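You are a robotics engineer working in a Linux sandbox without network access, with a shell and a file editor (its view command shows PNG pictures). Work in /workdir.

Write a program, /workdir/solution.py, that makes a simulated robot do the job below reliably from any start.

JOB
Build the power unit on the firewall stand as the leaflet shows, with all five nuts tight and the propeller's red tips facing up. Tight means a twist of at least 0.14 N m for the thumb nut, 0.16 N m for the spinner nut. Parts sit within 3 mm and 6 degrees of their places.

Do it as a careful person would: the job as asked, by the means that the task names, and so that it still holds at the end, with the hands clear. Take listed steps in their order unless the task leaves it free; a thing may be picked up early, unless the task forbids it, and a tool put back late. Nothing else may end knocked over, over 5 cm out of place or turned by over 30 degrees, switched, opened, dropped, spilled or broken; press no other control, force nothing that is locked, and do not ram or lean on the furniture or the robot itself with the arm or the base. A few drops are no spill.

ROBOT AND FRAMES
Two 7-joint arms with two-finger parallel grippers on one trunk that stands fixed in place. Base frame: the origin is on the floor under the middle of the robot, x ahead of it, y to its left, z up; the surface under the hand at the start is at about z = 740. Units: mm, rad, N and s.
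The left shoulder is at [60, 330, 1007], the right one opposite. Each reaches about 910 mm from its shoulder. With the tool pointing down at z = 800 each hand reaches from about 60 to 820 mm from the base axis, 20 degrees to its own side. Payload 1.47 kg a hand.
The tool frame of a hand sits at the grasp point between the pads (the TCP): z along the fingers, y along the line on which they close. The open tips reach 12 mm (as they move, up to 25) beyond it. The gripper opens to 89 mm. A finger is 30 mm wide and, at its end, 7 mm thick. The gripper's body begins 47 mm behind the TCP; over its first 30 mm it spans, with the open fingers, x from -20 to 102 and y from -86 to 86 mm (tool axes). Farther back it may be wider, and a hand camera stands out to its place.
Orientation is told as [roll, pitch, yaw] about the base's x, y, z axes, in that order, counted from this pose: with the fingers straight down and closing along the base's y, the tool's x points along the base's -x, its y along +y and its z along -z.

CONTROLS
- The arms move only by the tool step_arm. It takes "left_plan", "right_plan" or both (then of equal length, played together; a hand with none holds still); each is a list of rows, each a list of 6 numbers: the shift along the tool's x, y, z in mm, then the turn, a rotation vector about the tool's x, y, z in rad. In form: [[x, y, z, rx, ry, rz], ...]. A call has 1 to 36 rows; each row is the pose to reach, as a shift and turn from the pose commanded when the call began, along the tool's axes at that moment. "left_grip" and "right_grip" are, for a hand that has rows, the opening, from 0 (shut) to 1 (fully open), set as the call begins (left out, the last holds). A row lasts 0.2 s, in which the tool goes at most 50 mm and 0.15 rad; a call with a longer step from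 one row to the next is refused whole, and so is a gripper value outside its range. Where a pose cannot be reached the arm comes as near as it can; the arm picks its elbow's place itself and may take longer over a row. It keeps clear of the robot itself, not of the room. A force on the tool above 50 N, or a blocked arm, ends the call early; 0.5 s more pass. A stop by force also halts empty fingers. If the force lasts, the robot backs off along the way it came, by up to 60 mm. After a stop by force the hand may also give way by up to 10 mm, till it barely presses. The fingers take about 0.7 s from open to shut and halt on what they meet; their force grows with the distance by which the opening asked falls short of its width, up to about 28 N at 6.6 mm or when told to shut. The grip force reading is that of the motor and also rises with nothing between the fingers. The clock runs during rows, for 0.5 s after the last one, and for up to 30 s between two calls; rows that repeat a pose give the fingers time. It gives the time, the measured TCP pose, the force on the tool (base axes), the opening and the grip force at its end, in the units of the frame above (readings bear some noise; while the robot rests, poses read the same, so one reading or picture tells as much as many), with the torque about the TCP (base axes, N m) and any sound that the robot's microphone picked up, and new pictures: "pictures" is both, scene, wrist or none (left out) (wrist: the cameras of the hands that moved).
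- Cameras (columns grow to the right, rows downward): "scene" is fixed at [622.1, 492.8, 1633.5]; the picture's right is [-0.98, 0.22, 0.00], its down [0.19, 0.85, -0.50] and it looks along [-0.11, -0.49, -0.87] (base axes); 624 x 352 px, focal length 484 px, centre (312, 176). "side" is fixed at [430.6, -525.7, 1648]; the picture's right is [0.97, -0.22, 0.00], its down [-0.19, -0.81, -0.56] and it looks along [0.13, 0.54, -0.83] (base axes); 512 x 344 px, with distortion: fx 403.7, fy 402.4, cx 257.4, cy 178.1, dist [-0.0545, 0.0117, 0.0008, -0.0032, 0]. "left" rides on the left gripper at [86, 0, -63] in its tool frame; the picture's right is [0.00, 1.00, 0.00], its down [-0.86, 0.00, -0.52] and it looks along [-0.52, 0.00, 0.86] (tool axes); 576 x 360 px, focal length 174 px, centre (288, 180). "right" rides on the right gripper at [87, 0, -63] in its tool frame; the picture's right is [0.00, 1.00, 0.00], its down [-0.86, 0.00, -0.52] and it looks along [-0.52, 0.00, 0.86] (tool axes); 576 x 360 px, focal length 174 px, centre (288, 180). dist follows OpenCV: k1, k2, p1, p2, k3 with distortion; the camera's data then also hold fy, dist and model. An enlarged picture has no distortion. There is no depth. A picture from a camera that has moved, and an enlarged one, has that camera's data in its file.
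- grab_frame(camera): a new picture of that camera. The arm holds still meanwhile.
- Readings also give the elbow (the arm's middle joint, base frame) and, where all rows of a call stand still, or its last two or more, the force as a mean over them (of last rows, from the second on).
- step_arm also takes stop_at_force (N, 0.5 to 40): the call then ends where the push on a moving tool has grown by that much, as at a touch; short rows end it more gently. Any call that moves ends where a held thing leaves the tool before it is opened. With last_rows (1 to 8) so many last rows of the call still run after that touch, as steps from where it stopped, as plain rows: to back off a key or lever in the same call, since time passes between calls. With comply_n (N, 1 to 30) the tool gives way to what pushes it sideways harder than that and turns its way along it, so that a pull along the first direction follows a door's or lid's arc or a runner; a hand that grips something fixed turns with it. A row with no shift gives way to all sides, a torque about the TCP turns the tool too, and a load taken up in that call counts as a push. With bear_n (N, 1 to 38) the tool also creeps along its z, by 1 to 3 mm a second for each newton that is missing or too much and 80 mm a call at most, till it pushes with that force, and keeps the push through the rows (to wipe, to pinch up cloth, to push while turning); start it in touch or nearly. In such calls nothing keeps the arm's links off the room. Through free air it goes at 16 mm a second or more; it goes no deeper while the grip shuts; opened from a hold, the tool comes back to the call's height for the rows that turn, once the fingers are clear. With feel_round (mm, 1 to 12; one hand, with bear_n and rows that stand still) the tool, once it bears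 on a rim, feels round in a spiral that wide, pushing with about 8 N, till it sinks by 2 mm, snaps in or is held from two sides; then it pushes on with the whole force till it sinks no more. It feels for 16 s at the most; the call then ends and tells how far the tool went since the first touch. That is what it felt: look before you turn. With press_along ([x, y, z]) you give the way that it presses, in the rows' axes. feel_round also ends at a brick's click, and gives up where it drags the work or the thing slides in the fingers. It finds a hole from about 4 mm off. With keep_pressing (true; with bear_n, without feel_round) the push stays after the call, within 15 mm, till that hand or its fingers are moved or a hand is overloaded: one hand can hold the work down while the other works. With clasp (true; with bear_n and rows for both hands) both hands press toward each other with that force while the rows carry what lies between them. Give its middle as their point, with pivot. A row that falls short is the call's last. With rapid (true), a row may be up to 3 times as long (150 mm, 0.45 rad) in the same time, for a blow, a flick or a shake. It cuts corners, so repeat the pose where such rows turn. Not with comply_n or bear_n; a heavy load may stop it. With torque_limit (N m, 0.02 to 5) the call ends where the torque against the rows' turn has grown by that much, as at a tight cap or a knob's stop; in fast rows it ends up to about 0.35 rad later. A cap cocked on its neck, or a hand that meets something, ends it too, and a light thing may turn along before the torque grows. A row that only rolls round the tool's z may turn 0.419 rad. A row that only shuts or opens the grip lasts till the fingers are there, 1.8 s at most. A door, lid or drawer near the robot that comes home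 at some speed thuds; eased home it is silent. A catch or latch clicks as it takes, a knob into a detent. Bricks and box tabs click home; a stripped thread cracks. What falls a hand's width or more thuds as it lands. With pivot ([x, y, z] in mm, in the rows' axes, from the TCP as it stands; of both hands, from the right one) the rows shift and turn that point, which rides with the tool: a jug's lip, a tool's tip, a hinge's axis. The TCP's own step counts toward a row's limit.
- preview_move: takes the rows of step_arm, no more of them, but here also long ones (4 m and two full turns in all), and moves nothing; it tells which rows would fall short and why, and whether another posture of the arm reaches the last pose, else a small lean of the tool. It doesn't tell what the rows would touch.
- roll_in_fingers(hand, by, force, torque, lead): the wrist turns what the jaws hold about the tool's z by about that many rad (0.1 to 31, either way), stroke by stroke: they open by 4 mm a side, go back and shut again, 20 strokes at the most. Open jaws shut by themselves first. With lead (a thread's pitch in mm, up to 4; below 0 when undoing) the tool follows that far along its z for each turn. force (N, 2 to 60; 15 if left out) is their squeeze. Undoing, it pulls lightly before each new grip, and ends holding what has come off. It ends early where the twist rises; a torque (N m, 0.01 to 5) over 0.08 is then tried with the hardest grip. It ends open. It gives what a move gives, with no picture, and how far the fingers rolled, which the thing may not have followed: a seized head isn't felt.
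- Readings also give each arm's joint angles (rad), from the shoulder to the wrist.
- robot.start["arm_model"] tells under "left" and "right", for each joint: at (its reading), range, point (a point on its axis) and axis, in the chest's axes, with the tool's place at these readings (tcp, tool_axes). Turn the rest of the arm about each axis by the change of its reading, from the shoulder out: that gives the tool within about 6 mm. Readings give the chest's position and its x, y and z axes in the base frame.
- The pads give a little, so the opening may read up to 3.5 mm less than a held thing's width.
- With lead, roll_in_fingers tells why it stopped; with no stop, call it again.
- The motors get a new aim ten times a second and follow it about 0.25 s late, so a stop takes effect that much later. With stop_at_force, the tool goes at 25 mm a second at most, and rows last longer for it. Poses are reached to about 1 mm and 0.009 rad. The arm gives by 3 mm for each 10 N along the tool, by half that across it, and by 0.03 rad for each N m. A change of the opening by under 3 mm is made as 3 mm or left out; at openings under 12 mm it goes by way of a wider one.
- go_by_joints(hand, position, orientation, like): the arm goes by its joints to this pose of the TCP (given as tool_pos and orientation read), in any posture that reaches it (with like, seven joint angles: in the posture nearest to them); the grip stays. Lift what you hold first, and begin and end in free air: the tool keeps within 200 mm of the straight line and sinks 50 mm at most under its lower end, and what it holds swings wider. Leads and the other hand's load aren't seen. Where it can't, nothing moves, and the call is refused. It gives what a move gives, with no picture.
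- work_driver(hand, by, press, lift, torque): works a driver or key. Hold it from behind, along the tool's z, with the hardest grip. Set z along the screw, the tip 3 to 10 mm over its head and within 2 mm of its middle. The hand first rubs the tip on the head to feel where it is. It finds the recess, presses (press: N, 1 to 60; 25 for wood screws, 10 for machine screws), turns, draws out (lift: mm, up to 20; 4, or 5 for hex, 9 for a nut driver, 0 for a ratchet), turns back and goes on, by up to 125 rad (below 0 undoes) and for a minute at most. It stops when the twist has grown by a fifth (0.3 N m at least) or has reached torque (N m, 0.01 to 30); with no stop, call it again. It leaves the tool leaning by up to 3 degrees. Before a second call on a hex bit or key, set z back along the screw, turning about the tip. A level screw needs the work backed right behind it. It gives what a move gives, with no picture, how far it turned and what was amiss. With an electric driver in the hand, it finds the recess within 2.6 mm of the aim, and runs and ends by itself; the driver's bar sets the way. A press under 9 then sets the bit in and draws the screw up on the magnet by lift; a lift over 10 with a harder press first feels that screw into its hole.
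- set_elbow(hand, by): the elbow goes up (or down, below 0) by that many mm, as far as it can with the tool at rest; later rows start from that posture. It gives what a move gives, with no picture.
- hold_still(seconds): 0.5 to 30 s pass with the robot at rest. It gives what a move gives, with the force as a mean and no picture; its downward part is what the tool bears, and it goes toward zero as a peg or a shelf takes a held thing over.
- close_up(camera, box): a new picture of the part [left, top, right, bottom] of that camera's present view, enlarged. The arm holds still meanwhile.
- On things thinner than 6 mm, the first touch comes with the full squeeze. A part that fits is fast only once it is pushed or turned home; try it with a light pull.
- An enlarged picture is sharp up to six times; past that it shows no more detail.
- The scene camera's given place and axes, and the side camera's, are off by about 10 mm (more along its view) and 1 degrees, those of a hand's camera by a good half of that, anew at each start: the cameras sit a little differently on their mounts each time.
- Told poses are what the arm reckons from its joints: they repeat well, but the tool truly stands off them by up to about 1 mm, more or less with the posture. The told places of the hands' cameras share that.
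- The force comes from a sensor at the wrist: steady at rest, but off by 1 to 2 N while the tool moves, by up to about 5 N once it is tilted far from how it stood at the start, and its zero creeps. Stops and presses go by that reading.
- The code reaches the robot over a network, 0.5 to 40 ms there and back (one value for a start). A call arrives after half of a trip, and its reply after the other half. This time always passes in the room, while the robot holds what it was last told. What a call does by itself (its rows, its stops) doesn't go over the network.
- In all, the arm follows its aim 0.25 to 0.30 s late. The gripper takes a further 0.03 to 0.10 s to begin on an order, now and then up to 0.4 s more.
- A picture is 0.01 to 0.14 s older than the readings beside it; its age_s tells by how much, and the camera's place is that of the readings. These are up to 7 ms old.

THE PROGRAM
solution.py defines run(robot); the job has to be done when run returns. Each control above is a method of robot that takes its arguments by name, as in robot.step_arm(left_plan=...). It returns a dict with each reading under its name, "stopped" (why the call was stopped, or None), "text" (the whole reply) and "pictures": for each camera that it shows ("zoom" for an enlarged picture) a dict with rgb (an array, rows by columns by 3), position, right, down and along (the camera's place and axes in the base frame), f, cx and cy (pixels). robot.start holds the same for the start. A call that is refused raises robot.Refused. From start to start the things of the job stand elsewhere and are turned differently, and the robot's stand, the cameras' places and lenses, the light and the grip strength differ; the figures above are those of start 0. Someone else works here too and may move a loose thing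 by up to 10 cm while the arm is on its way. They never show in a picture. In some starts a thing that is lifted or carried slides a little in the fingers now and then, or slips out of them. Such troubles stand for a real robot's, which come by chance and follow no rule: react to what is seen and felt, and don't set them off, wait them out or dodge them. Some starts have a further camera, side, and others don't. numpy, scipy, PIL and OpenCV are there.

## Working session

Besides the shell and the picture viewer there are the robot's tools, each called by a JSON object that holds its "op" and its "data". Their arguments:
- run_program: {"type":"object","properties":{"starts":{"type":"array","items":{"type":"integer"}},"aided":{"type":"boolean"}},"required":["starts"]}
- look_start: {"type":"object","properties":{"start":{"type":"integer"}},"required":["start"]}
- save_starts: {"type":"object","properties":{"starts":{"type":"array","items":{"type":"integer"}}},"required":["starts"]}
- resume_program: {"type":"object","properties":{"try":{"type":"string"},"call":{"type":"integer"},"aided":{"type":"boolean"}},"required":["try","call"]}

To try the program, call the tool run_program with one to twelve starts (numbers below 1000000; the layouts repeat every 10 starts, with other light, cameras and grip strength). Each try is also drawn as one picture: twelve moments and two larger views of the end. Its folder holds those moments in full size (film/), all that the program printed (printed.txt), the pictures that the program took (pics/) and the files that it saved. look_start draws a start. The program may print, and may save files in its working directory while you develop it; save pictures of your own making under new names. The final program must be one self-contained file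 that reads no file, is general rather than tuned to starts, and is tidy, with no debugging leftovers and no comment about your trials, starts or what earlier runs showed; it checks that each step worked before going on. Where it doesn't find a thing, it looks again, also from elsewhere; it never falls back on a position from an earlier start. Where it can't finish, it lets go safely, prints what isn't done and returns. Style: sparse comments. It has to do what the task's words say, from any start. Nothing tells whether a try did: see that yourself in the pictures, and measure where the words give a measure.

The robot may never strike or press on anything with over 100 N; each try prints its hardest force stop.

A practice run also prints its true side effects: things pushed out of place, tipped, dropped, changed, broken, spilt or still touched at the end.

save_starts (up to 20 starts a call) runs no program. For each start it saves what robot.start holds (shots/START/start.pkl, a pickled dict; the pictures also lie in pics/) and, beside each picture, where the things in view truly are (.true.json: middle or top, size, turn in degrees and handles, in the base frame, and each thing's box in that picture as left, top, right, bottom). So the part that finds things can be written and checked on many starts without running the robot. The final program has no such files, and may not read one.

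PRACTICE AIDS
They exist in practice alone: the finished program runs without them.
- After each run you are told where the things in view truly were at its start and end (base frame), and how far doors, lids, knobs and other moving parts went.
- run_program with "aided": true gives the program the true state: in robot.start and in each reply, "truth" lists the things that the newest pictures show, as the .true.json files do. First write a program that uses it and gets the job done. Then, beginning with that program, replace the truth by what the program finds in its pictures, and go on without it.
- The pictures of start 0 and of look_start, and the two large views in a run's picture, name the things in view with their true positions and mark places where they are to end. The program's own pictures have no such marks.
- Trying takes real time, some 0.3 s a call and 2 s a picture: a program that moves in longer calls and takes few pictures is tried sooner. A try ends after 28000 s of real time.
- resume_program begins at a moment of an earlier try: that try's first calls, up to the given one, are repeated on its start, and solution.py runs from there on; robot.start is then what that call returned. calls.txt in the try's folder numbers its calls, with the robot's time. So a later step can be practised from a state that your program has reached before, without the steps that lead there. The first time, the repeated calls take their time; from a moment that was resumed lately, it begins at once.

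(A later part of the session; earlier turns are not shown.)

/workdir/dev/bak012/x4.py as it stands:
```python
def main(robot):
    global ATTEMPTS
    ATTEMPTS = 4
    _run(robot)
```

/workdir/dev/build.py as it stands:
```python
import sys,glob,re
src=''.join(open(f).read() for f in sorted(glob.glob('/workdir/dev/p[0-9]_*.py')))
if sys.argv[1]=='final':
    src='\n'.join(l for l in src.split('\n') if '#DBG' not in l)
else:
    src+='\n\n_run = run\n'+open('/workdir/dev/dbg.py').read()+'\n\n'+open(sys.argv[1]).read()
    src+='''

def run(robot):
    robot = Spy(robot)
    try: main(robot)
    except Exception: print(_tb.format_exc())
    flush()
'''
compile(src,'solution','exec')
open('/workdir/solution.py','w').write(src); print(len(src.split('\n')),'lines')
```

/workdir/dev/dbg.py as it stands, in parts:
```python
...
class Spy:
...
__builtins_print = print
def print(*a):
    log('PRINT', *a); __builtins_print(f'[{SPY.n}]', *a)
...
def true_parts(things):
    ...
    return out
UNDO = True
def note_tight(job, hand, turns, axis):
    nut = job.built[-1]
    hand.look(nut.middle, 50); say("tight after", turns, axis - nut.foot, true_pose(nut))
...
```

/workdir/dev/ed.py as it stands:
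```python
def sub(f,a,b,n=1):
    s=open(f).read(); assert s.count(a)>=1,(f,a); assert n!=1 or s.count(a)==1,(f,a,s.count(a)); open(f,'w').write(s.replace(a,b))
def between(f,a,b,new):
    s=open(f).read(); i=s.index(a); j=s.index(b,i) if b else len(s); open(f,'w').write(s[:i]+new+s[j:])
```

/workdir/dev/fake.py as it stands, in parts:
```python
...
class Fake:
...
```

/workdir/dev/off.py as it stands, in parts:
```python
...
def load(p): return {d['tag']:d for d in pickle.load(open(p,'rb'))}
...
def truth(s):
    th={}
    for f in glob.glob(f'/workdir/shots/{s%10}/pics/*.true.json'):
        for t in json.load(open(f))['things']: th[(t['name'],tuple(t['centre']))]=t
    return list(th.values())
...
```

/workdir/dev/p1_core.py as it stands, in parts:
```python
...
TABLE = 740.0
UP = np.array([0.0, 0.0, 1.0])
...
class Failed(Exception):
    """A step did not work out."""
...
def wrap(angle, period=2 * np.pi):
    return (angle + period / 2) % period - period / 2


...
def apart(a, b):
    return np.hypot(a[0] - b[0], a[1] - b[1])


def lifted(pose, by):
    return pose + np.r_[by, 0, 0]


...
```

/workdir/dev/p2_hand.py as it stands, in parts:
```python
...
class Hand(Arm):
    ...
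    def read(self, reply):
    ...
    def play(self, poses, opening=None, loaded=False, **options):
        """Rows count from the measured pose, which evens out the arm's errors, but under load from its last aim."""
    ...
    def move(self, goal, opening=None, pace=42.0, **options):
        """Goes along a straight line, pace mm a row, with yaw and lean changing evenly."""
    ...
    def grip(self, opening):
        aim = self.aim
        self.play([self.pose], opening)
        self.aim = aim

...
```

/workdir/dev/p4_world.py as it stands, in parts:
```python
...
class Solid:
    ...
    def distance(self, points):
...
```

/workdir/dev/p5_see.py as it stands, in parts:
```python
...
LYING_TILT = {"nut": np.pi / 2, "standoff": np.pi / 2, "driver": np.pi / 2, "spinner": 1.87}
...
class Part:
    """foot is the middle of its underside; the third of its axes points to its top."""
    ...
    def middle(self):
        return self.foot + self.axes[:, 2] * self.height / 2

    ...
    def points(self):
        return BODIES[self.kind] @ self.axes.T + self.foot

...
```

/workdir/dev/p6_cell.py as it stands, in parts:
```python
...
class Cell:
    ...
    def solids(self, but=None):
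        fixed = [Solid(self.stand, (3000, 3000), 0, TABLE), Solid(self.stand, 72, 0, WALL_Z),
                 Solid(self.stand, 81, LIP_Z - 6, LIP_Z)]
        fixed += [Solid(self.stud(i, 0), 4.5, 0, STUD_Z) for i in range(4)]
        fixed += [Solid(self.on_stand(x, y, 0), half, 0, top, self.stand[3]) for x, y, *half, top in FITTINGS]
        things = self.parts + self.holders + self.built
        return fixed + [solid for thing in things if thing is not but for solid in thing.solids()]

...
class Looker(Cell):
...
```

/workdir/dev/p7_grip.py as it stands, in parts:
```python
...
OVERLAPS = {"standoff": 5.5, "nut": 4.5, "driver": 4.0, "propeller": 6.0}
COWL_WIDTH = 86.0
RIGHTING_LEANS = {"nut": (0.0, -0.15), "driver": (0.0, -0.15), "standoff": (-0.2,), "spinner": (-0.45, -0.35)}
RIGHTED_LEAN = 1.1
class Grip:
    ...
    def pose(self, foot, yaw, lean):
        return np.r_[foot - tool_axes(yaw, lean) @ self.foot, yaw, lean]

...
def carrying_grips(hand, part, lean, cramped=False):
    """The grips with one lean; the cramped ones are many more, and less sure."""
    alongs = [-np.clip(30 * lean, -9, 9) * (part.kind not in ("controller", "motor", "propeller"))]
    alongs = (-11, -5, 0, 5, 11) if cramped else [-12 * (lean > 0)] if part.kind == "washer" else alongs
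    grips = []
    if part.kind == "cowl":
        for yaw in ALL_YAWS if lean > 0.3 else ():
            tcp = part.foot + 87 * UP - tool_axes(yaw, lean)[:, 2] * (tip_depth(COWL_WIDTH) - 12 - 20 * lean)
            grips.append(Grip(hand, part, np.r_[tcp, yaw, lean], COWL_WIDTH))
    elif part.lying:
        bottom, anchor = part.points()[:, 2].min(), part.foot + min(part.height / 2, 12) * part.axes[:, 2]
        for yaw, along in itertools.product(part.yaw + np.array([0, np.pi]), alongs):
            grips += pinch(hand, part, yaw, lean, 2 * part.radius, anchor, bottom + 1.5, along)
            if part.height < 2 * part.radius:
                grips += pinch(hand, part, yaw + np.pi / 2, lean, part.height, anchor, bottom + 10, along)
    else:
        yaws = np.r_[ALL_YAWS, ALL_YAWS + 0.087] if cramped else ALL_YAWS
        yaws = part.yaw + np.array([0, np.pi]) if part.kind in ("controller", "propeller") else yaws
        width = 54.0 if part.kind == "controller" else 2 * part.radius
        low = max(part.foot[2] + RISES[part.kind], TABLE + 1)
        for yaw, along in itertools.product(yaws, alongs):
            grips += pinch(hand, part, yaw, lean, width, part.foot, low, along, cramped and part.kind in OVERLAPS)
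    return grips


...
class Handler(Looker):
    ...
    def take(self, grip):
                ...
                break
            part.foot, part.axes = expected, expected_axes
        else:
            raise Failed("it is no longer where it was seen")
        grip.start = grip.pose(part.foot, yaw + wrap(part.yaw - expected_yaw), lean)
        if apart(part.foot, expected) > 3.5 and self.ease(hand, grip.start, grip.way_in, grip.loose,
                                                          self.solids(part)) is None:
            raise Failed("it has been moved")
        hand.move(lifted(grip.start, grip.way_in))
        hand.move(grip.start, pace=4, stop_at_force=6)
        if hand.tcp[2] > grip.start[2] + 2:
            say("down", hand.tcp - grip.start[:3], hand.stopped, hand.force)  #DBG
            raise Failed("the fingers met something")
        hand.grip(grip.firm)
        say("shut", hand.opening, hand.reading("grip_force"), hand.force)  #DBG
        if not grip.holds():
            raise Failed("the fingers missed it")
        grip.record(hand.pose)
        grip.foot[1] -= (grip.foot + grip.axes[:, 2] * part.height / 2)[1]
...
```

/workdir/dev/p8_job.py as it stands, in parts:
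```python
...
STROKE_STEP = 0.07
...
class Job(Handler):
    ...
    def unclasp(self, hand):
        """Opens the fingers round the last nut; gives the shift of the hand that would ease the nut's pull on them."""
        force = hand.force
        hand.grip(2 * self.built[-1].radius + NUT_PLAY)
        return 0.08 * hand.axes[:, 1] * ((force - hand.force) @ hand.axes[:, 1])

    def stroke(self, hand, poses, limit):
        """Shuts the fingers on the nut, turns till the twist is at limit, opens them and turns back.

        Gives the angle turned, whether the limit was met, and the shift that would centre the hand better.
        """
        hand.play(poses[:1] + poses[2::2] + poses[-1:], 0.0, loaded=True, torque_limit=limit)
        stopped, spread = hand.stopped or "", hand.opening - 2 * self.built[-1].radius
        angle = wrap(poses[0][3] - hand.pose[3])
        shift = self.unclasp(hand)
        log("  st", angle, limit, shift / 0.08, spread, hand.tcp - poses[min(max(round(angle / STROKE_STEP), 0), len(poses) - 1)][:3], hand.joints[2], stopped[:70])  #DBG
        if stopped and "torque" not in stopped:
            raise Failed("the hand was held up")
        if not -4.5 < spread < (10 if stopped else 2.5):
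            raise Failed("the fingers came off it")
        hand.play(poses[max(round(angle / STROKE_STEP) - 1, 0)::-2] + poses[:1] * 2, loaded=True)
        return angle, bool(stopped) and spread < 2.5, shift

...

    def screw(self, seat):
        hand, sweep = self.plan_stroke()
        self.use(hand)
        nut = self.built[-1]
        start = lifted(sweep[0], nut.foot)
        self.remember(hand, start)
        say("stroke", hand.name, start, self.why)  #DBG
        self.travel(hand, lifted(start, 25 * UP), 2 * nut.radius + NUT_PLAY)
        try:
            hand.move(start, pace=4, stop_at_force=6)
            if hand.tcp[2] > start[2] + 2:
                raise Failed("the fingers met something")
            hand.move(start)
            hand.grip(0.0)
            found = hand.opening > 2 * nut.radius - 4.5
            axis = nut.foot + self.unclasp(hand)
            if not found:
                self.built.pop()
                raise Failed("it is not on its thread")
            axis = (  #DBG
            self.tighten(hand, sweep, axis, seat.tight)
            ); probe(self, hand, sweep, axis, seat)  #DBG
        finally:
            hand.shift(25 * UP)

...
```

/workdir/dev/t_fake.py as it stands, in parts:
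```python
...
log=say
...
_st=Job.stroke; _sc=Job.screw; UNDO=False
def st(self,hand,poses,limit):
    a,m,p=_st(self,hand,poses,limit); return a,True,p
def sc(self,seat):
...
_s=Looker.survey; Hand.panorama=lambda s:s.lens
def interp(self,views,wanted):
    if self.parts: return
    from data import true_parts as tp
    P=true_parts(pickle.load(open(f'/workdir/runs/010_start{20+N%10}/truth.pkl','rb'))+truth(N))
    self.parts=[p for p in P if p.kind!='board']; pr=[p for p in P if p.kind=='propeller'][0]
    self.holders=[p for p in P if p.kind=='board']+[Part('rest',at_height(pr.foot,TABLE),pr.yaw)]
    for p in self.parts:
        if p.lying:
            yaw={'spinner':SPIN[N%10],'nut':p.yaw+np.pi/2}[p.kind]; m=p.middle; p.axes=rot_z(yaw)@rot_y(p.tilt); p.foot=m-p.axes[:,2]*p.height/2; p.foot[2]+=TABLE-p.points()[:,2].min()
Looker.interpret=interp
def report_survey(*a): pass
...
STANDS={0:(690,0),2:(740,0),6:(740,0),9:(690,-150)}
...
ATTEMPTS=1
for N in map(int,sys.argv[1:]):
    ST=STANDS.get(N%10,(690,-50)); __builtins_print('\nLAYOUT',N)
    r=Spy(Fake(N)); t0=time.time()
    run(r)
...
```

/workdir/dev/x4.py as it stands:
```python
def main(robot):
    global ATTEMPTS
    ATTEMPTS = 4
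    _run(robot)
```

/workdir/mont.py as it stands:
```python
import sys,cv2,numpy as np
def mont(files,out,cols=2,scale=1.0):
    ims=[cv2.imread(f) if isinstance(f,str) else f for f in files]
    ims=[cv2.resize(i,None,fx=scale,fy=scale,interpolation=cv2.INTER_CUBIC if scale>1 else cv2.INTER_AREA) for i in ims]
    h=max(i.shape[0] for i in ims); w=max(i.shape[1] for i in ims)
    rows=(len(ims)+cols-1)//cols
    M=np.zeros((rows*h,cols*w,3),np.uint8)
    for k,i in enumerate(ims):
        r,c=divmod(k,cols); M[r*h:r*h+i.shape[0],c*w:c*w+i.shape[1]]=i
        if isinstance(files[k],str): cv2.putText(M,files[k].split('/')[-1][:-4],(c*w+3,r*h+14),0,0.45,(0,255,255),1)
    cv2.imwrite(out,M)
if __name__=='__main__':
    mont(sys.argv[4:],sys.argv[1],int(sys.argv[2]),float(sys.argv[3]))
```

```bash
cd /workdir/dev; python3 - <<'E'
from ed import *
sub('p7_grip.py','''    alongs = [-np.clip(30 * lean, -9, 9) * (part.kind not in ("controller", "motor", "propeller"))]
    alongs = (-11, -5, 0, 5, 11) if cramped else [-12 * (lean > 0)] if part.kind == "washer" else alongs
''','''    alongs = (-11, -5, 0, 5, 11) if cramped else [-min(30 * lean, CORNER_REACH.get(part.kind, 0))]
    if part.kind == "washer" and lean > 0 and not cramped:
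        alongs = [-12]
''')
sub('p7_grip.py','''COWL_WIDTH = 86.0
''','''CORNER_REACH = {"standoff": 9.0, "spinner": 9.0, "nut": 12.5, "driver": 12.0}
COWL_WIDTH = 86.0
''')
sub('p7_grip.py','''        hand.move(lifted(grip.start, grip.way_in))
        hand.move(grip.start, pace=4, stop_at_force=6)
''','''        hand.move(lifted(grip.start, grip.way_in), pace=10, stop_at_force=10)
        if not hand.stopped:
            hand.move(grip.start, pace=4, stop_at_force=6)
''')
between('p8_job.py','    def stroke(self','    def screw(self','''    def stroke(self, hand, poses, limit, slow=False):
        """Shuts the fingers on the nut, turns till the twist is at limit, opens them and turns back.

        Gives the angle turned, whether the limit was met, and the shift that would centre the hand better.
        """
        hand.play(poses[::1 if slow else 2] + poses[-1:], 0.0, loaded=True, torque_limit=limit)
        stopped, spread = hand.stopped or "", hand.opening - 2 * self.built[-1].radius
        angle = wrap(poses[0][3] - hand.pose[3])
        shift = self.unclasp(hand)
        log("  st", angle, limit, shift / 0.08, spread, hand.tcp - poses[min(max(round(angle / STROKE_STEP), 0), len(poses) - 1)][:3], hand.joints[2], stopped[:70])  #DBG
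        if stopped and "torque" not in stopped:
            raise Failed("the hand was held up")
        if not -4.5 < spread < (10 if stopped else 2.5):
            raise Failed("the fingers came off it")
        hand.play(poses[max(round(angle / STROKE_STEP) - 1, 0)::-2] + poses[:1] * 2, loaded=True)
        return angle, bool(stopped) and spread < 2.5, shift

    def tighten(self, hand, sweep, axis, twist):
        """Turns a nut till it keeps resisting with more than twist, then as far as the fingers can."""
        centre, turns, resisted = axis, 0.0, []
        while sum(resisted[-5:]) < 3:
            if turns > 13:
                raise Failed("it does not get tight")
            slow = any(resisted) or turns > 8
            poses = [lifted(pose, axis) for pose in sweep[:15 if slow else None]]
            angle, met, shift = self.stroke(hand, poses, twist + (0.05 if turns < 9 else 0.01), slow)
            turns += angle / (2 * np.pi)
            resisted.append(met)
            axis = centre + np.clip(axis + shift * (not met) - centre, -2, 2)
        note_tight(self, hand, turns, axis)  #DBG
        with contextlib.suppress(Failed):
            for first in (0, 2):
                self.stroke(hand, [lifted(pose, axis) for pose in sweep[first:first + 15]], 0.5)
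        return axis  #DBG

''')
sub('dbg.py','UNDO = True','UNDO = False')
sub('t_fake.py','''def st(self,hand,poses,limit):
    a,m,p=_st(self,hand,poses,limit); return a,True,p''','''def st(self,hand,poses,limit,slow=False):
    a,m,p=_st(self,hand,poses,limit,slow); return a,True,p''')
sub('t_fake.py','''Looker.interpret=interp''','''    for p in self.parts+self.holders: p.foot=p.foot+np.r_[np.subtract(ST,STANDS.get(N%10,(690,-50))),0]
Looker.interpret=interp''')
sub('t_fake.py','''for N in map(int,sys.argv[1:]):
    ST=STANDS.get(N%10,(690,-50)); __builtins_print('\\nLAYOUT',N)''','''for A in sys.argv[1:]:
    N,*ST=map(int,A.split(',')); ST=ST or STANDS.get(N%10,(690,-50)); __builtins_print('\\nLAYOUT',N,ST)''')
E
export OMP_NUM_THREADS=1
(python3 t_fake.py 0 2 4 6 8 0,640,0 1,690,50 3,740,-50 5,690,-100 > /tmp/f1.txt 2>&1 &
python3 t_fake.py 1 3 5 7 9 2,740,-100 6,740,50 7,690,100 8,790,0 > /tmp/f2.txt 2>&1 ; wait); cat /tmp/f1.txt /tmp/f2.txt | grep -o -E "LAYOUT.*|\[[0-9]+\] [^<]*|^time.*|Error.*" | cut -c1-200
```

```text
LAYOUT 0 (690, 0)
[447] The power unit is built and all five nuts are tight.
time 40
LAYOUT 2 (740, 0)
[458] The power unit is built and all five nuts are tight.
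time 39
LAYOUT 4 (690, -50)
[423] The power unit is built and all five nuts are tight.
time 41
LAYOUT 6 (740, 0)
[439] The power unit is built and all five nuts are tight.
time 40
LAYOUT 8 (690, -50)
[421] The power unit is built and all five nuts are tight.
time 37
LAYOUT 0 [640, 0]
[439] The power unit is built and all five nuts are tight.
time 48
LAYOUT 1 [690, 50]
[439] The power unit is built and all five nuts are tight.
time 54
LAYOUT 3 [740, -50]
[455] The power unit is built and all five nuts are tight.
time 57
LAYOUT 5 [690, -100]
[426] The power unit is built and all five nuts are tight.
time 46
LAYOUT 1 (690, -50)
[435] The power unit is built and all five nuts are tight.
time 55
LAYOUT 3 (690, -50)
[457] The power unit is built and all five nuts are tight.
time 69
LAYOUT 5 (690, -50)
[433] The power unit is built and all five nuts are tight.
time 52
LAYOUT 7 (690, -50)
[450] The power unit is built and all five nuts are tight.
time 41
LAYOUT 9 (690, -150)
[407] The power unit is built and all five nuts are tight.
time 34
LAYOUT 2 [740, -100]
[446] The power unit is built and all five nuts are tight.
time 33
LAYOUT 6 [740, 50]
[455] The power unit is built and all five nuts are tight.
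time 34
LAYOUT 7 [690, 100]
[427] The power unit is built and all five nuts are tight.
time 40
LAYOUT 8 [790, 0]
[59] controller: no hand can get to it
[59] Stopped, as controller did not work out. Not done: controller, standoff on stud 1, standoff on stud 4, standoff on stud 2, standoff on stud 3, motor, thumb nut on stud 1, thumb nut on stud 4, thu
time 25
```

```bash
cd /workdir/dev; python3 - <<'E'
exec(open("off.py").read()); exec(open('dbg.py').read()); print=__builtins_print
STANDS={0:(690,0),2:(740,0),6:(740,0),9:(690,-150)}
from collections import defaultdict
D=defaultdict(list); gaps=[]
for N in range(10):
    P=true_parts(pickle.load(open(f'/workdir/runs/010_start{20+N}/truth.pkl','rb'))+truth(N)); S=np.r_[STANDS.get(N,(690,-50)),0]
    for p in P: D[p.kind].append(tuple(int(x) for x in (p.middle-S)[:2].round())+((int(np.degrees(p.yaw)),) if p.kind=='propeller' else ()))
    Q=[p for p in P if p.kind not in('board','washer')]
    R=lambda p:{'motor':69,'controller':30,'spinner':20}.get(p.kind,p.radius)
    g=sorted((round(apart(a.middle,b.middle)-R(a)-R(b)),a.kind[:4],b.kind[:4]) for a,b in itertools.combinations(Q,2) if 'propeller' not in (a.kind,b.kind)); gaps.append(g[:3])
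for k,v in D.items(): print(k,sorted(v))
for g in gaps: print(g)
E
```

```text
controller [(-287, 129), (-255, -23), (-250, 171), (-218, 242), (-197, 259), (-170, 165), (-166, 212), (-156, 211), (-152, 180), (-121, 177)]
standoff [(-312, 97), (-302, -104), (-294, 122), (-280, -14), (-278, 158), (-277, -27), (-270, -115), (-267, 104), (-259, -51), (-255, 68), (-249, -15), (-247, 130), (-243, -150), (-241, 84), (-215, 168), (-211, 185), (-189, 38), (-181, -177), (-179, 309), (-169, 52), (-154, 288), (-153, -1), (-141, 178), (-136, 222), (-114, -132), (-113, -212), (-108, 107), (-102, 126), (-101, -212), (-98, 150), (-86, 119), (-79, -206), (-68, 251), (-57, -135), (-51, -121), (66, 103), (102, -63), (105, 149), (116, -82), (126, -37)]
motor [(-22, -169), (-22, -166), (2, -178), (30, -175), (30, -165), (39, -175), (54, -151), (56, -177), (57, -180), (58, -177)]
cowl [(-34, 218), (-7, 218), (-6, 241), (-3, 246), (6, 191), (7, 182), (14, 267), (18, 199), (36, 184), (36, 191)]
driver [(-249, 65), (-243, 85), (-221, -158), (-103, 105), (-68, -149), (23, -334), (24, 152), (33, -330), (50, -323), (117, -72)]
propeller [(-145, -270, 0), (-142, -275, -4), (-135, -288, -5), (-134, -290, 5), (-79, -285, -2), (-62, -280, 1), (-60, -275, 0), (-59, -288, 2), (-58, -274, 1), (-54, -301, 1)]
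washer [(-193, -133), (-189, -96), (-189, -96), (-189, -96), (-189, -96), (-189, -96), (-189, -96), (-189, -78), (-183, -124), (-179, -105)]
nut [(-329, -31), (-327, -11), (-318, 43), (-318, 108), (-316, -106), (-309, 33), (-298, 131), (-285, -157), (-275, -139), (-271, 27), (-263, 28), (-247, -110), (-246, -37), (-228, 282), (-215, 230), (-208, 145), (-202, 46), (-185, 273), (-184, -49), (-182, -67), (-181, 237), (-180, 147), (-177, -181), (-157, -17), (-149, -183), (-149, 277), (-141, 129), (-132, 245), (-122, -155), (-105, 63), (-105, 65), (-103, -27), (-101, 256), (-99, -145), (-99, 241), (-98, 189), (-89, -160), (-73, 153), (-24, 118), (74, -176)]
spinner [(-268, -97), (-264, -119), (-260, -188), (-241, -176), (-167, -198), (-145, -202), (-134, -190), (-123, -213), (-67, -164), (-46, -191)]
board [(-172, -36), (-165, 0), (-165, 0), (-165, 0), (-165, 0), (-165, 0), (-165, 0), (-161, -28), (-160, 17), (-156, -8)]
[(23, 'stan', 'nut'), (32, 'stan', 'spin'), (36, 'cont', 'stan')]
[(22, 'stan', 'nut'), (24, 'stan', 'driv'), (30, 'cowl', 'nut')]
[(28, 'nut', 'spin'), (31, 'driv', 'nut'), (34, 'cont', 'stan')]
[(20, 'stan', 'moto'), (43, 'stan', 'stan'), (45, 'stan', 'nut')]
[(18, 'moto', 'nut'), (38, 'cont', 'nut'), (41, 'driv', 'nut')]
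[(25, 'moto', 'spin'), (27, 'cowl', 'nut'), (30, 'nut', 'nut')]
[(19, 'moto', 'spin'), (43, 'stan', 'spin'), (44, 'nut', 'nut')]
[(25, 'cowl', 'driv'), (26, 'cont', 'nut'), (29, 'cowl', 'nut')]
[(27, 'moto', 'nut'), (37, 'cont', 'stan'), (42, 'stan', 'cowl')]
[(29, 'stan', 'moto'), (39, 'cont', 'nut'), (46, 'stan', 'moto')]
```

```bash
cd /workdir/dev; cat fake.py; python3 - <<'E'
s=open('t_fake.py').read()
i=s.index('def interp('); j=s.index('Looker.interpret=interp')
s=s[:i]+'''def layout(seed):
    g=np.random.default_rng(seed); U=g.uniform
    S=np.r_[[(690,0),(690,-50),(690,-50),(740,0),(690,-150),(690,-100),(740,-50),(690,50)][g.integers(8)],TABLE]
    at=lambda x,y,z=0:S+[x,y,z]
    H=[Part('board',at(-165,0),0)]; a=U(-.09,.09); H.append(Part('rest',at(U(-145,-54),U(-301,-270)),a))
    P=[Part('washer',at(-189,-96,16)),Part('propeller',H[1].foot+22*UP,a),Part('motor',at(U(-22,58),U(-180,-160)),U(0,6.28)),Part('cowl',at(U(-34,36),U(182,267)),0)]
    job=Job(Fake(0)); job.stand=np.r_[S[:2],0,0.]; job.parts=P; job.holders=H
    for k in ['controller','spinner','driver']+['standoff']*4+['nut']*4:
        while 1:
            x,y={'controller':(U(-290,-120),U(-30,260)),'spinner':(U(-270,-45),U(-215,-95))}.get(k,(U(-330,128),U(-335,310)))
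            lying=k=='spinner' or k=='nut' and U()<.1
            p=Part(k,at(x,y),U(0,6.28),LYING_TILT[k]*lying if lying else 0); p.foot[2]+=TABLE-p.points()[:,2].min()
            if p.foot[0]<355 or np.hypot(*p.foot[:2])>825 or k!='driver' and not -215<y: continue
            low=[s for s in job.solids()[1:] if s.low<760]
            if min(s.distance(p.points()).min() for s in low)>(8 if abs(x)<130 and abs(y)<130 else 16) and min(s.distance(p.points()).min() for s in job.solids()[1:])>3: break
        P.append(p)
    return S[:2],P,H
def interp(self,views,wanted):
    if not self.parts: self.parts,self.holders=LP,LH
'''+s[j:]
i=s.index('for A in sys.argv')
s=s[:i]+'''for N in range(int(sys.argv[1]),int(sys.argv[2])):
    ST,LP,LH=layout(N); __builtins_print('\\nLAYOUT',N,ST,' '.join(f"{p.kind[:4]}{'L'*int(p.lying)}({p.middle[0]-ST[0]:.0f},{p.middle[1]-ST[1]:.0f})" for p in LP))
    r=Spy(Fake(0)); t0=time.time()
    run(r)
    __builtins_print('time',round(time.time()-t0),flush=True)
'''
open('t_rand.py','w').write(s)
E
export OMP_NUM_THREADS=1; timeout 200 python3 t_rand.py 0 2 | cut -c1-600; python3 build.py x4.py; nohup python3 t_rand.py 2 70 > /tmp/rand.txt 2>&1 &
```

```text
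# a kinematic stand-in for the robot, to shake out errors in the planning code

class Fake:
    class Refused(Exception): pass
    def __init__(s,n):
        s.start=pickle.load(open(f'/workdir/shots/{n}/start.pkl','rb')); s.st=dict(s.start); s.start['truth']=truth(n)
        s.arms={h:Arm(s.start,h) for h in('left','right')}
    def set(s,h,q):
        t,R,_,_=s.arms[h].frames(q); s.st=dict(s.st); s.st[h+'_tool_pos']=t; s.st[h+'_orientation']=Rotation.from_matrix(R@STRAIGHT_DOWN).as_euler('xyz'); s.st[h+'_joint angles']=q
    def go_by_joints(s,hand,position,orientation,like): s.set(hand,np.array(like)); return s.st
    def step_arm(s,**k):
        for h in s.arms:
            if h+'_plan' in k:
                q=np.array(s.st[h+'_joint angles']); t,R,_,_=s.arms[h].frames(q); assert len(k[h+'_plan'])<=36
                P=np.array([[0]*6]+k[h+'_plan']); assert max(np.linalg.norm(rotvec(rot(a[3:]).T@rot(b[3:]))) for a,b in zip(P,P[1:]))<.15 and np.linalg.norm(np.diff(P[:,:3],axis=0),axis=1).max()<50
                for r in k[h+'_plan']:
                    A=R@rot(r[3:]); q2=s.arms[h].solve(np.r_[t+R@r[:3],bearing(A[:,1])-np.pi/2,np.arctan2(A[2,0],-A[2,2])],q)
                    if q2 is None: print('SHORT')
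                    else: q=q2
                s.set(h,q)
                if h+'_grip' in k: s.st[h+'_opening']=max(89*k[h+'_grip'],getattr(s,'width',0))
        return s.st
    def close_up(s,camera,box): return dict(pictures=dict(zoom=s.start['pictures'][camera]))
    def grab_frame(s,camera): return s.start
    def hold_still(s,seconds): return s.st

LAYOUT 0 [740. -50.] wash(-189,-96) prop(-141,-300) moto(43,-162) cowl(17,228) cont(-131,207) spinL(-211,-180) driv(-89,-135) stan(-292,202) stan(-261,-45) stan(-288,39) stan(-282,71) nut(-323,222) nut(-110,-185) nut(-311,137) nut(-240,186)
  controller right [607. 153. 771.] [243.  11.]; < set down controller [365.9  -68.51 771.01   2.79   0.2 ] None >  controller right [374. -71. 771.] [-20.  11.];  standoff left [475. -94. 779.] [170.  29.];  standoff right [451. -15. 779.] [260.  29.];  standoff right [459.  21. 777.] [220.  11.];  standoff right [448. 152. 775.] [170.   0.];  motor right [ 775. -212.  792.] [180.  20.];  nut left [ 624. -233.  771.] [160.  40.]; < stroke left [776.71  -4.4  854.38   2.63   0.7 ] (0.7, -12.5, 13, np.float64(2.9349682480607444)) >  nut right [500. 135. 771.] [260.  29.]; < stroke right [781.56
time 35

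LAYOUT 1 [740.   0.] wash(-189,-96) prop(-132,-272) moto(3,-172) cowl(-5,229) cont(-285,189) spinL(-242,-182) driv(-203,-231) stan(-34,129) stan(-233,201) stan(-296,-169) stan(-195,161) nut(-104,292) nut(-191,309) nut(-152,176) nut(-244,100)
  controller right [451. 190. 771.] [-197.   11.];  standoff left [706. 129. 779.] [250.  20.];  standoff right [541. 159. 779.] [200.  29.];  standoff right [507. 201. 779.] [230.  20.];  standoff right [ 444. -169.  777.] [160.  11.];  motor right [ 738. -177.  792.] [230.  20.];  nut left [587. 176. 771.] [120.  29.]; < stroke left [776.99  46.06 854.38   2.55   0.7 ] (0.7, -12.5, 13, np.float64(4.274903210977505)) >  nut right [495. 100. 771.] [190.  29.]; < stroke right [781.5  -48.9  854.38  -1.71   0.7 ] (0.7, -12.5, 13, np.float64(3.866806177573938)) >  nut left [637. 292. 769.] [180. 
time 33
1833 lines
```

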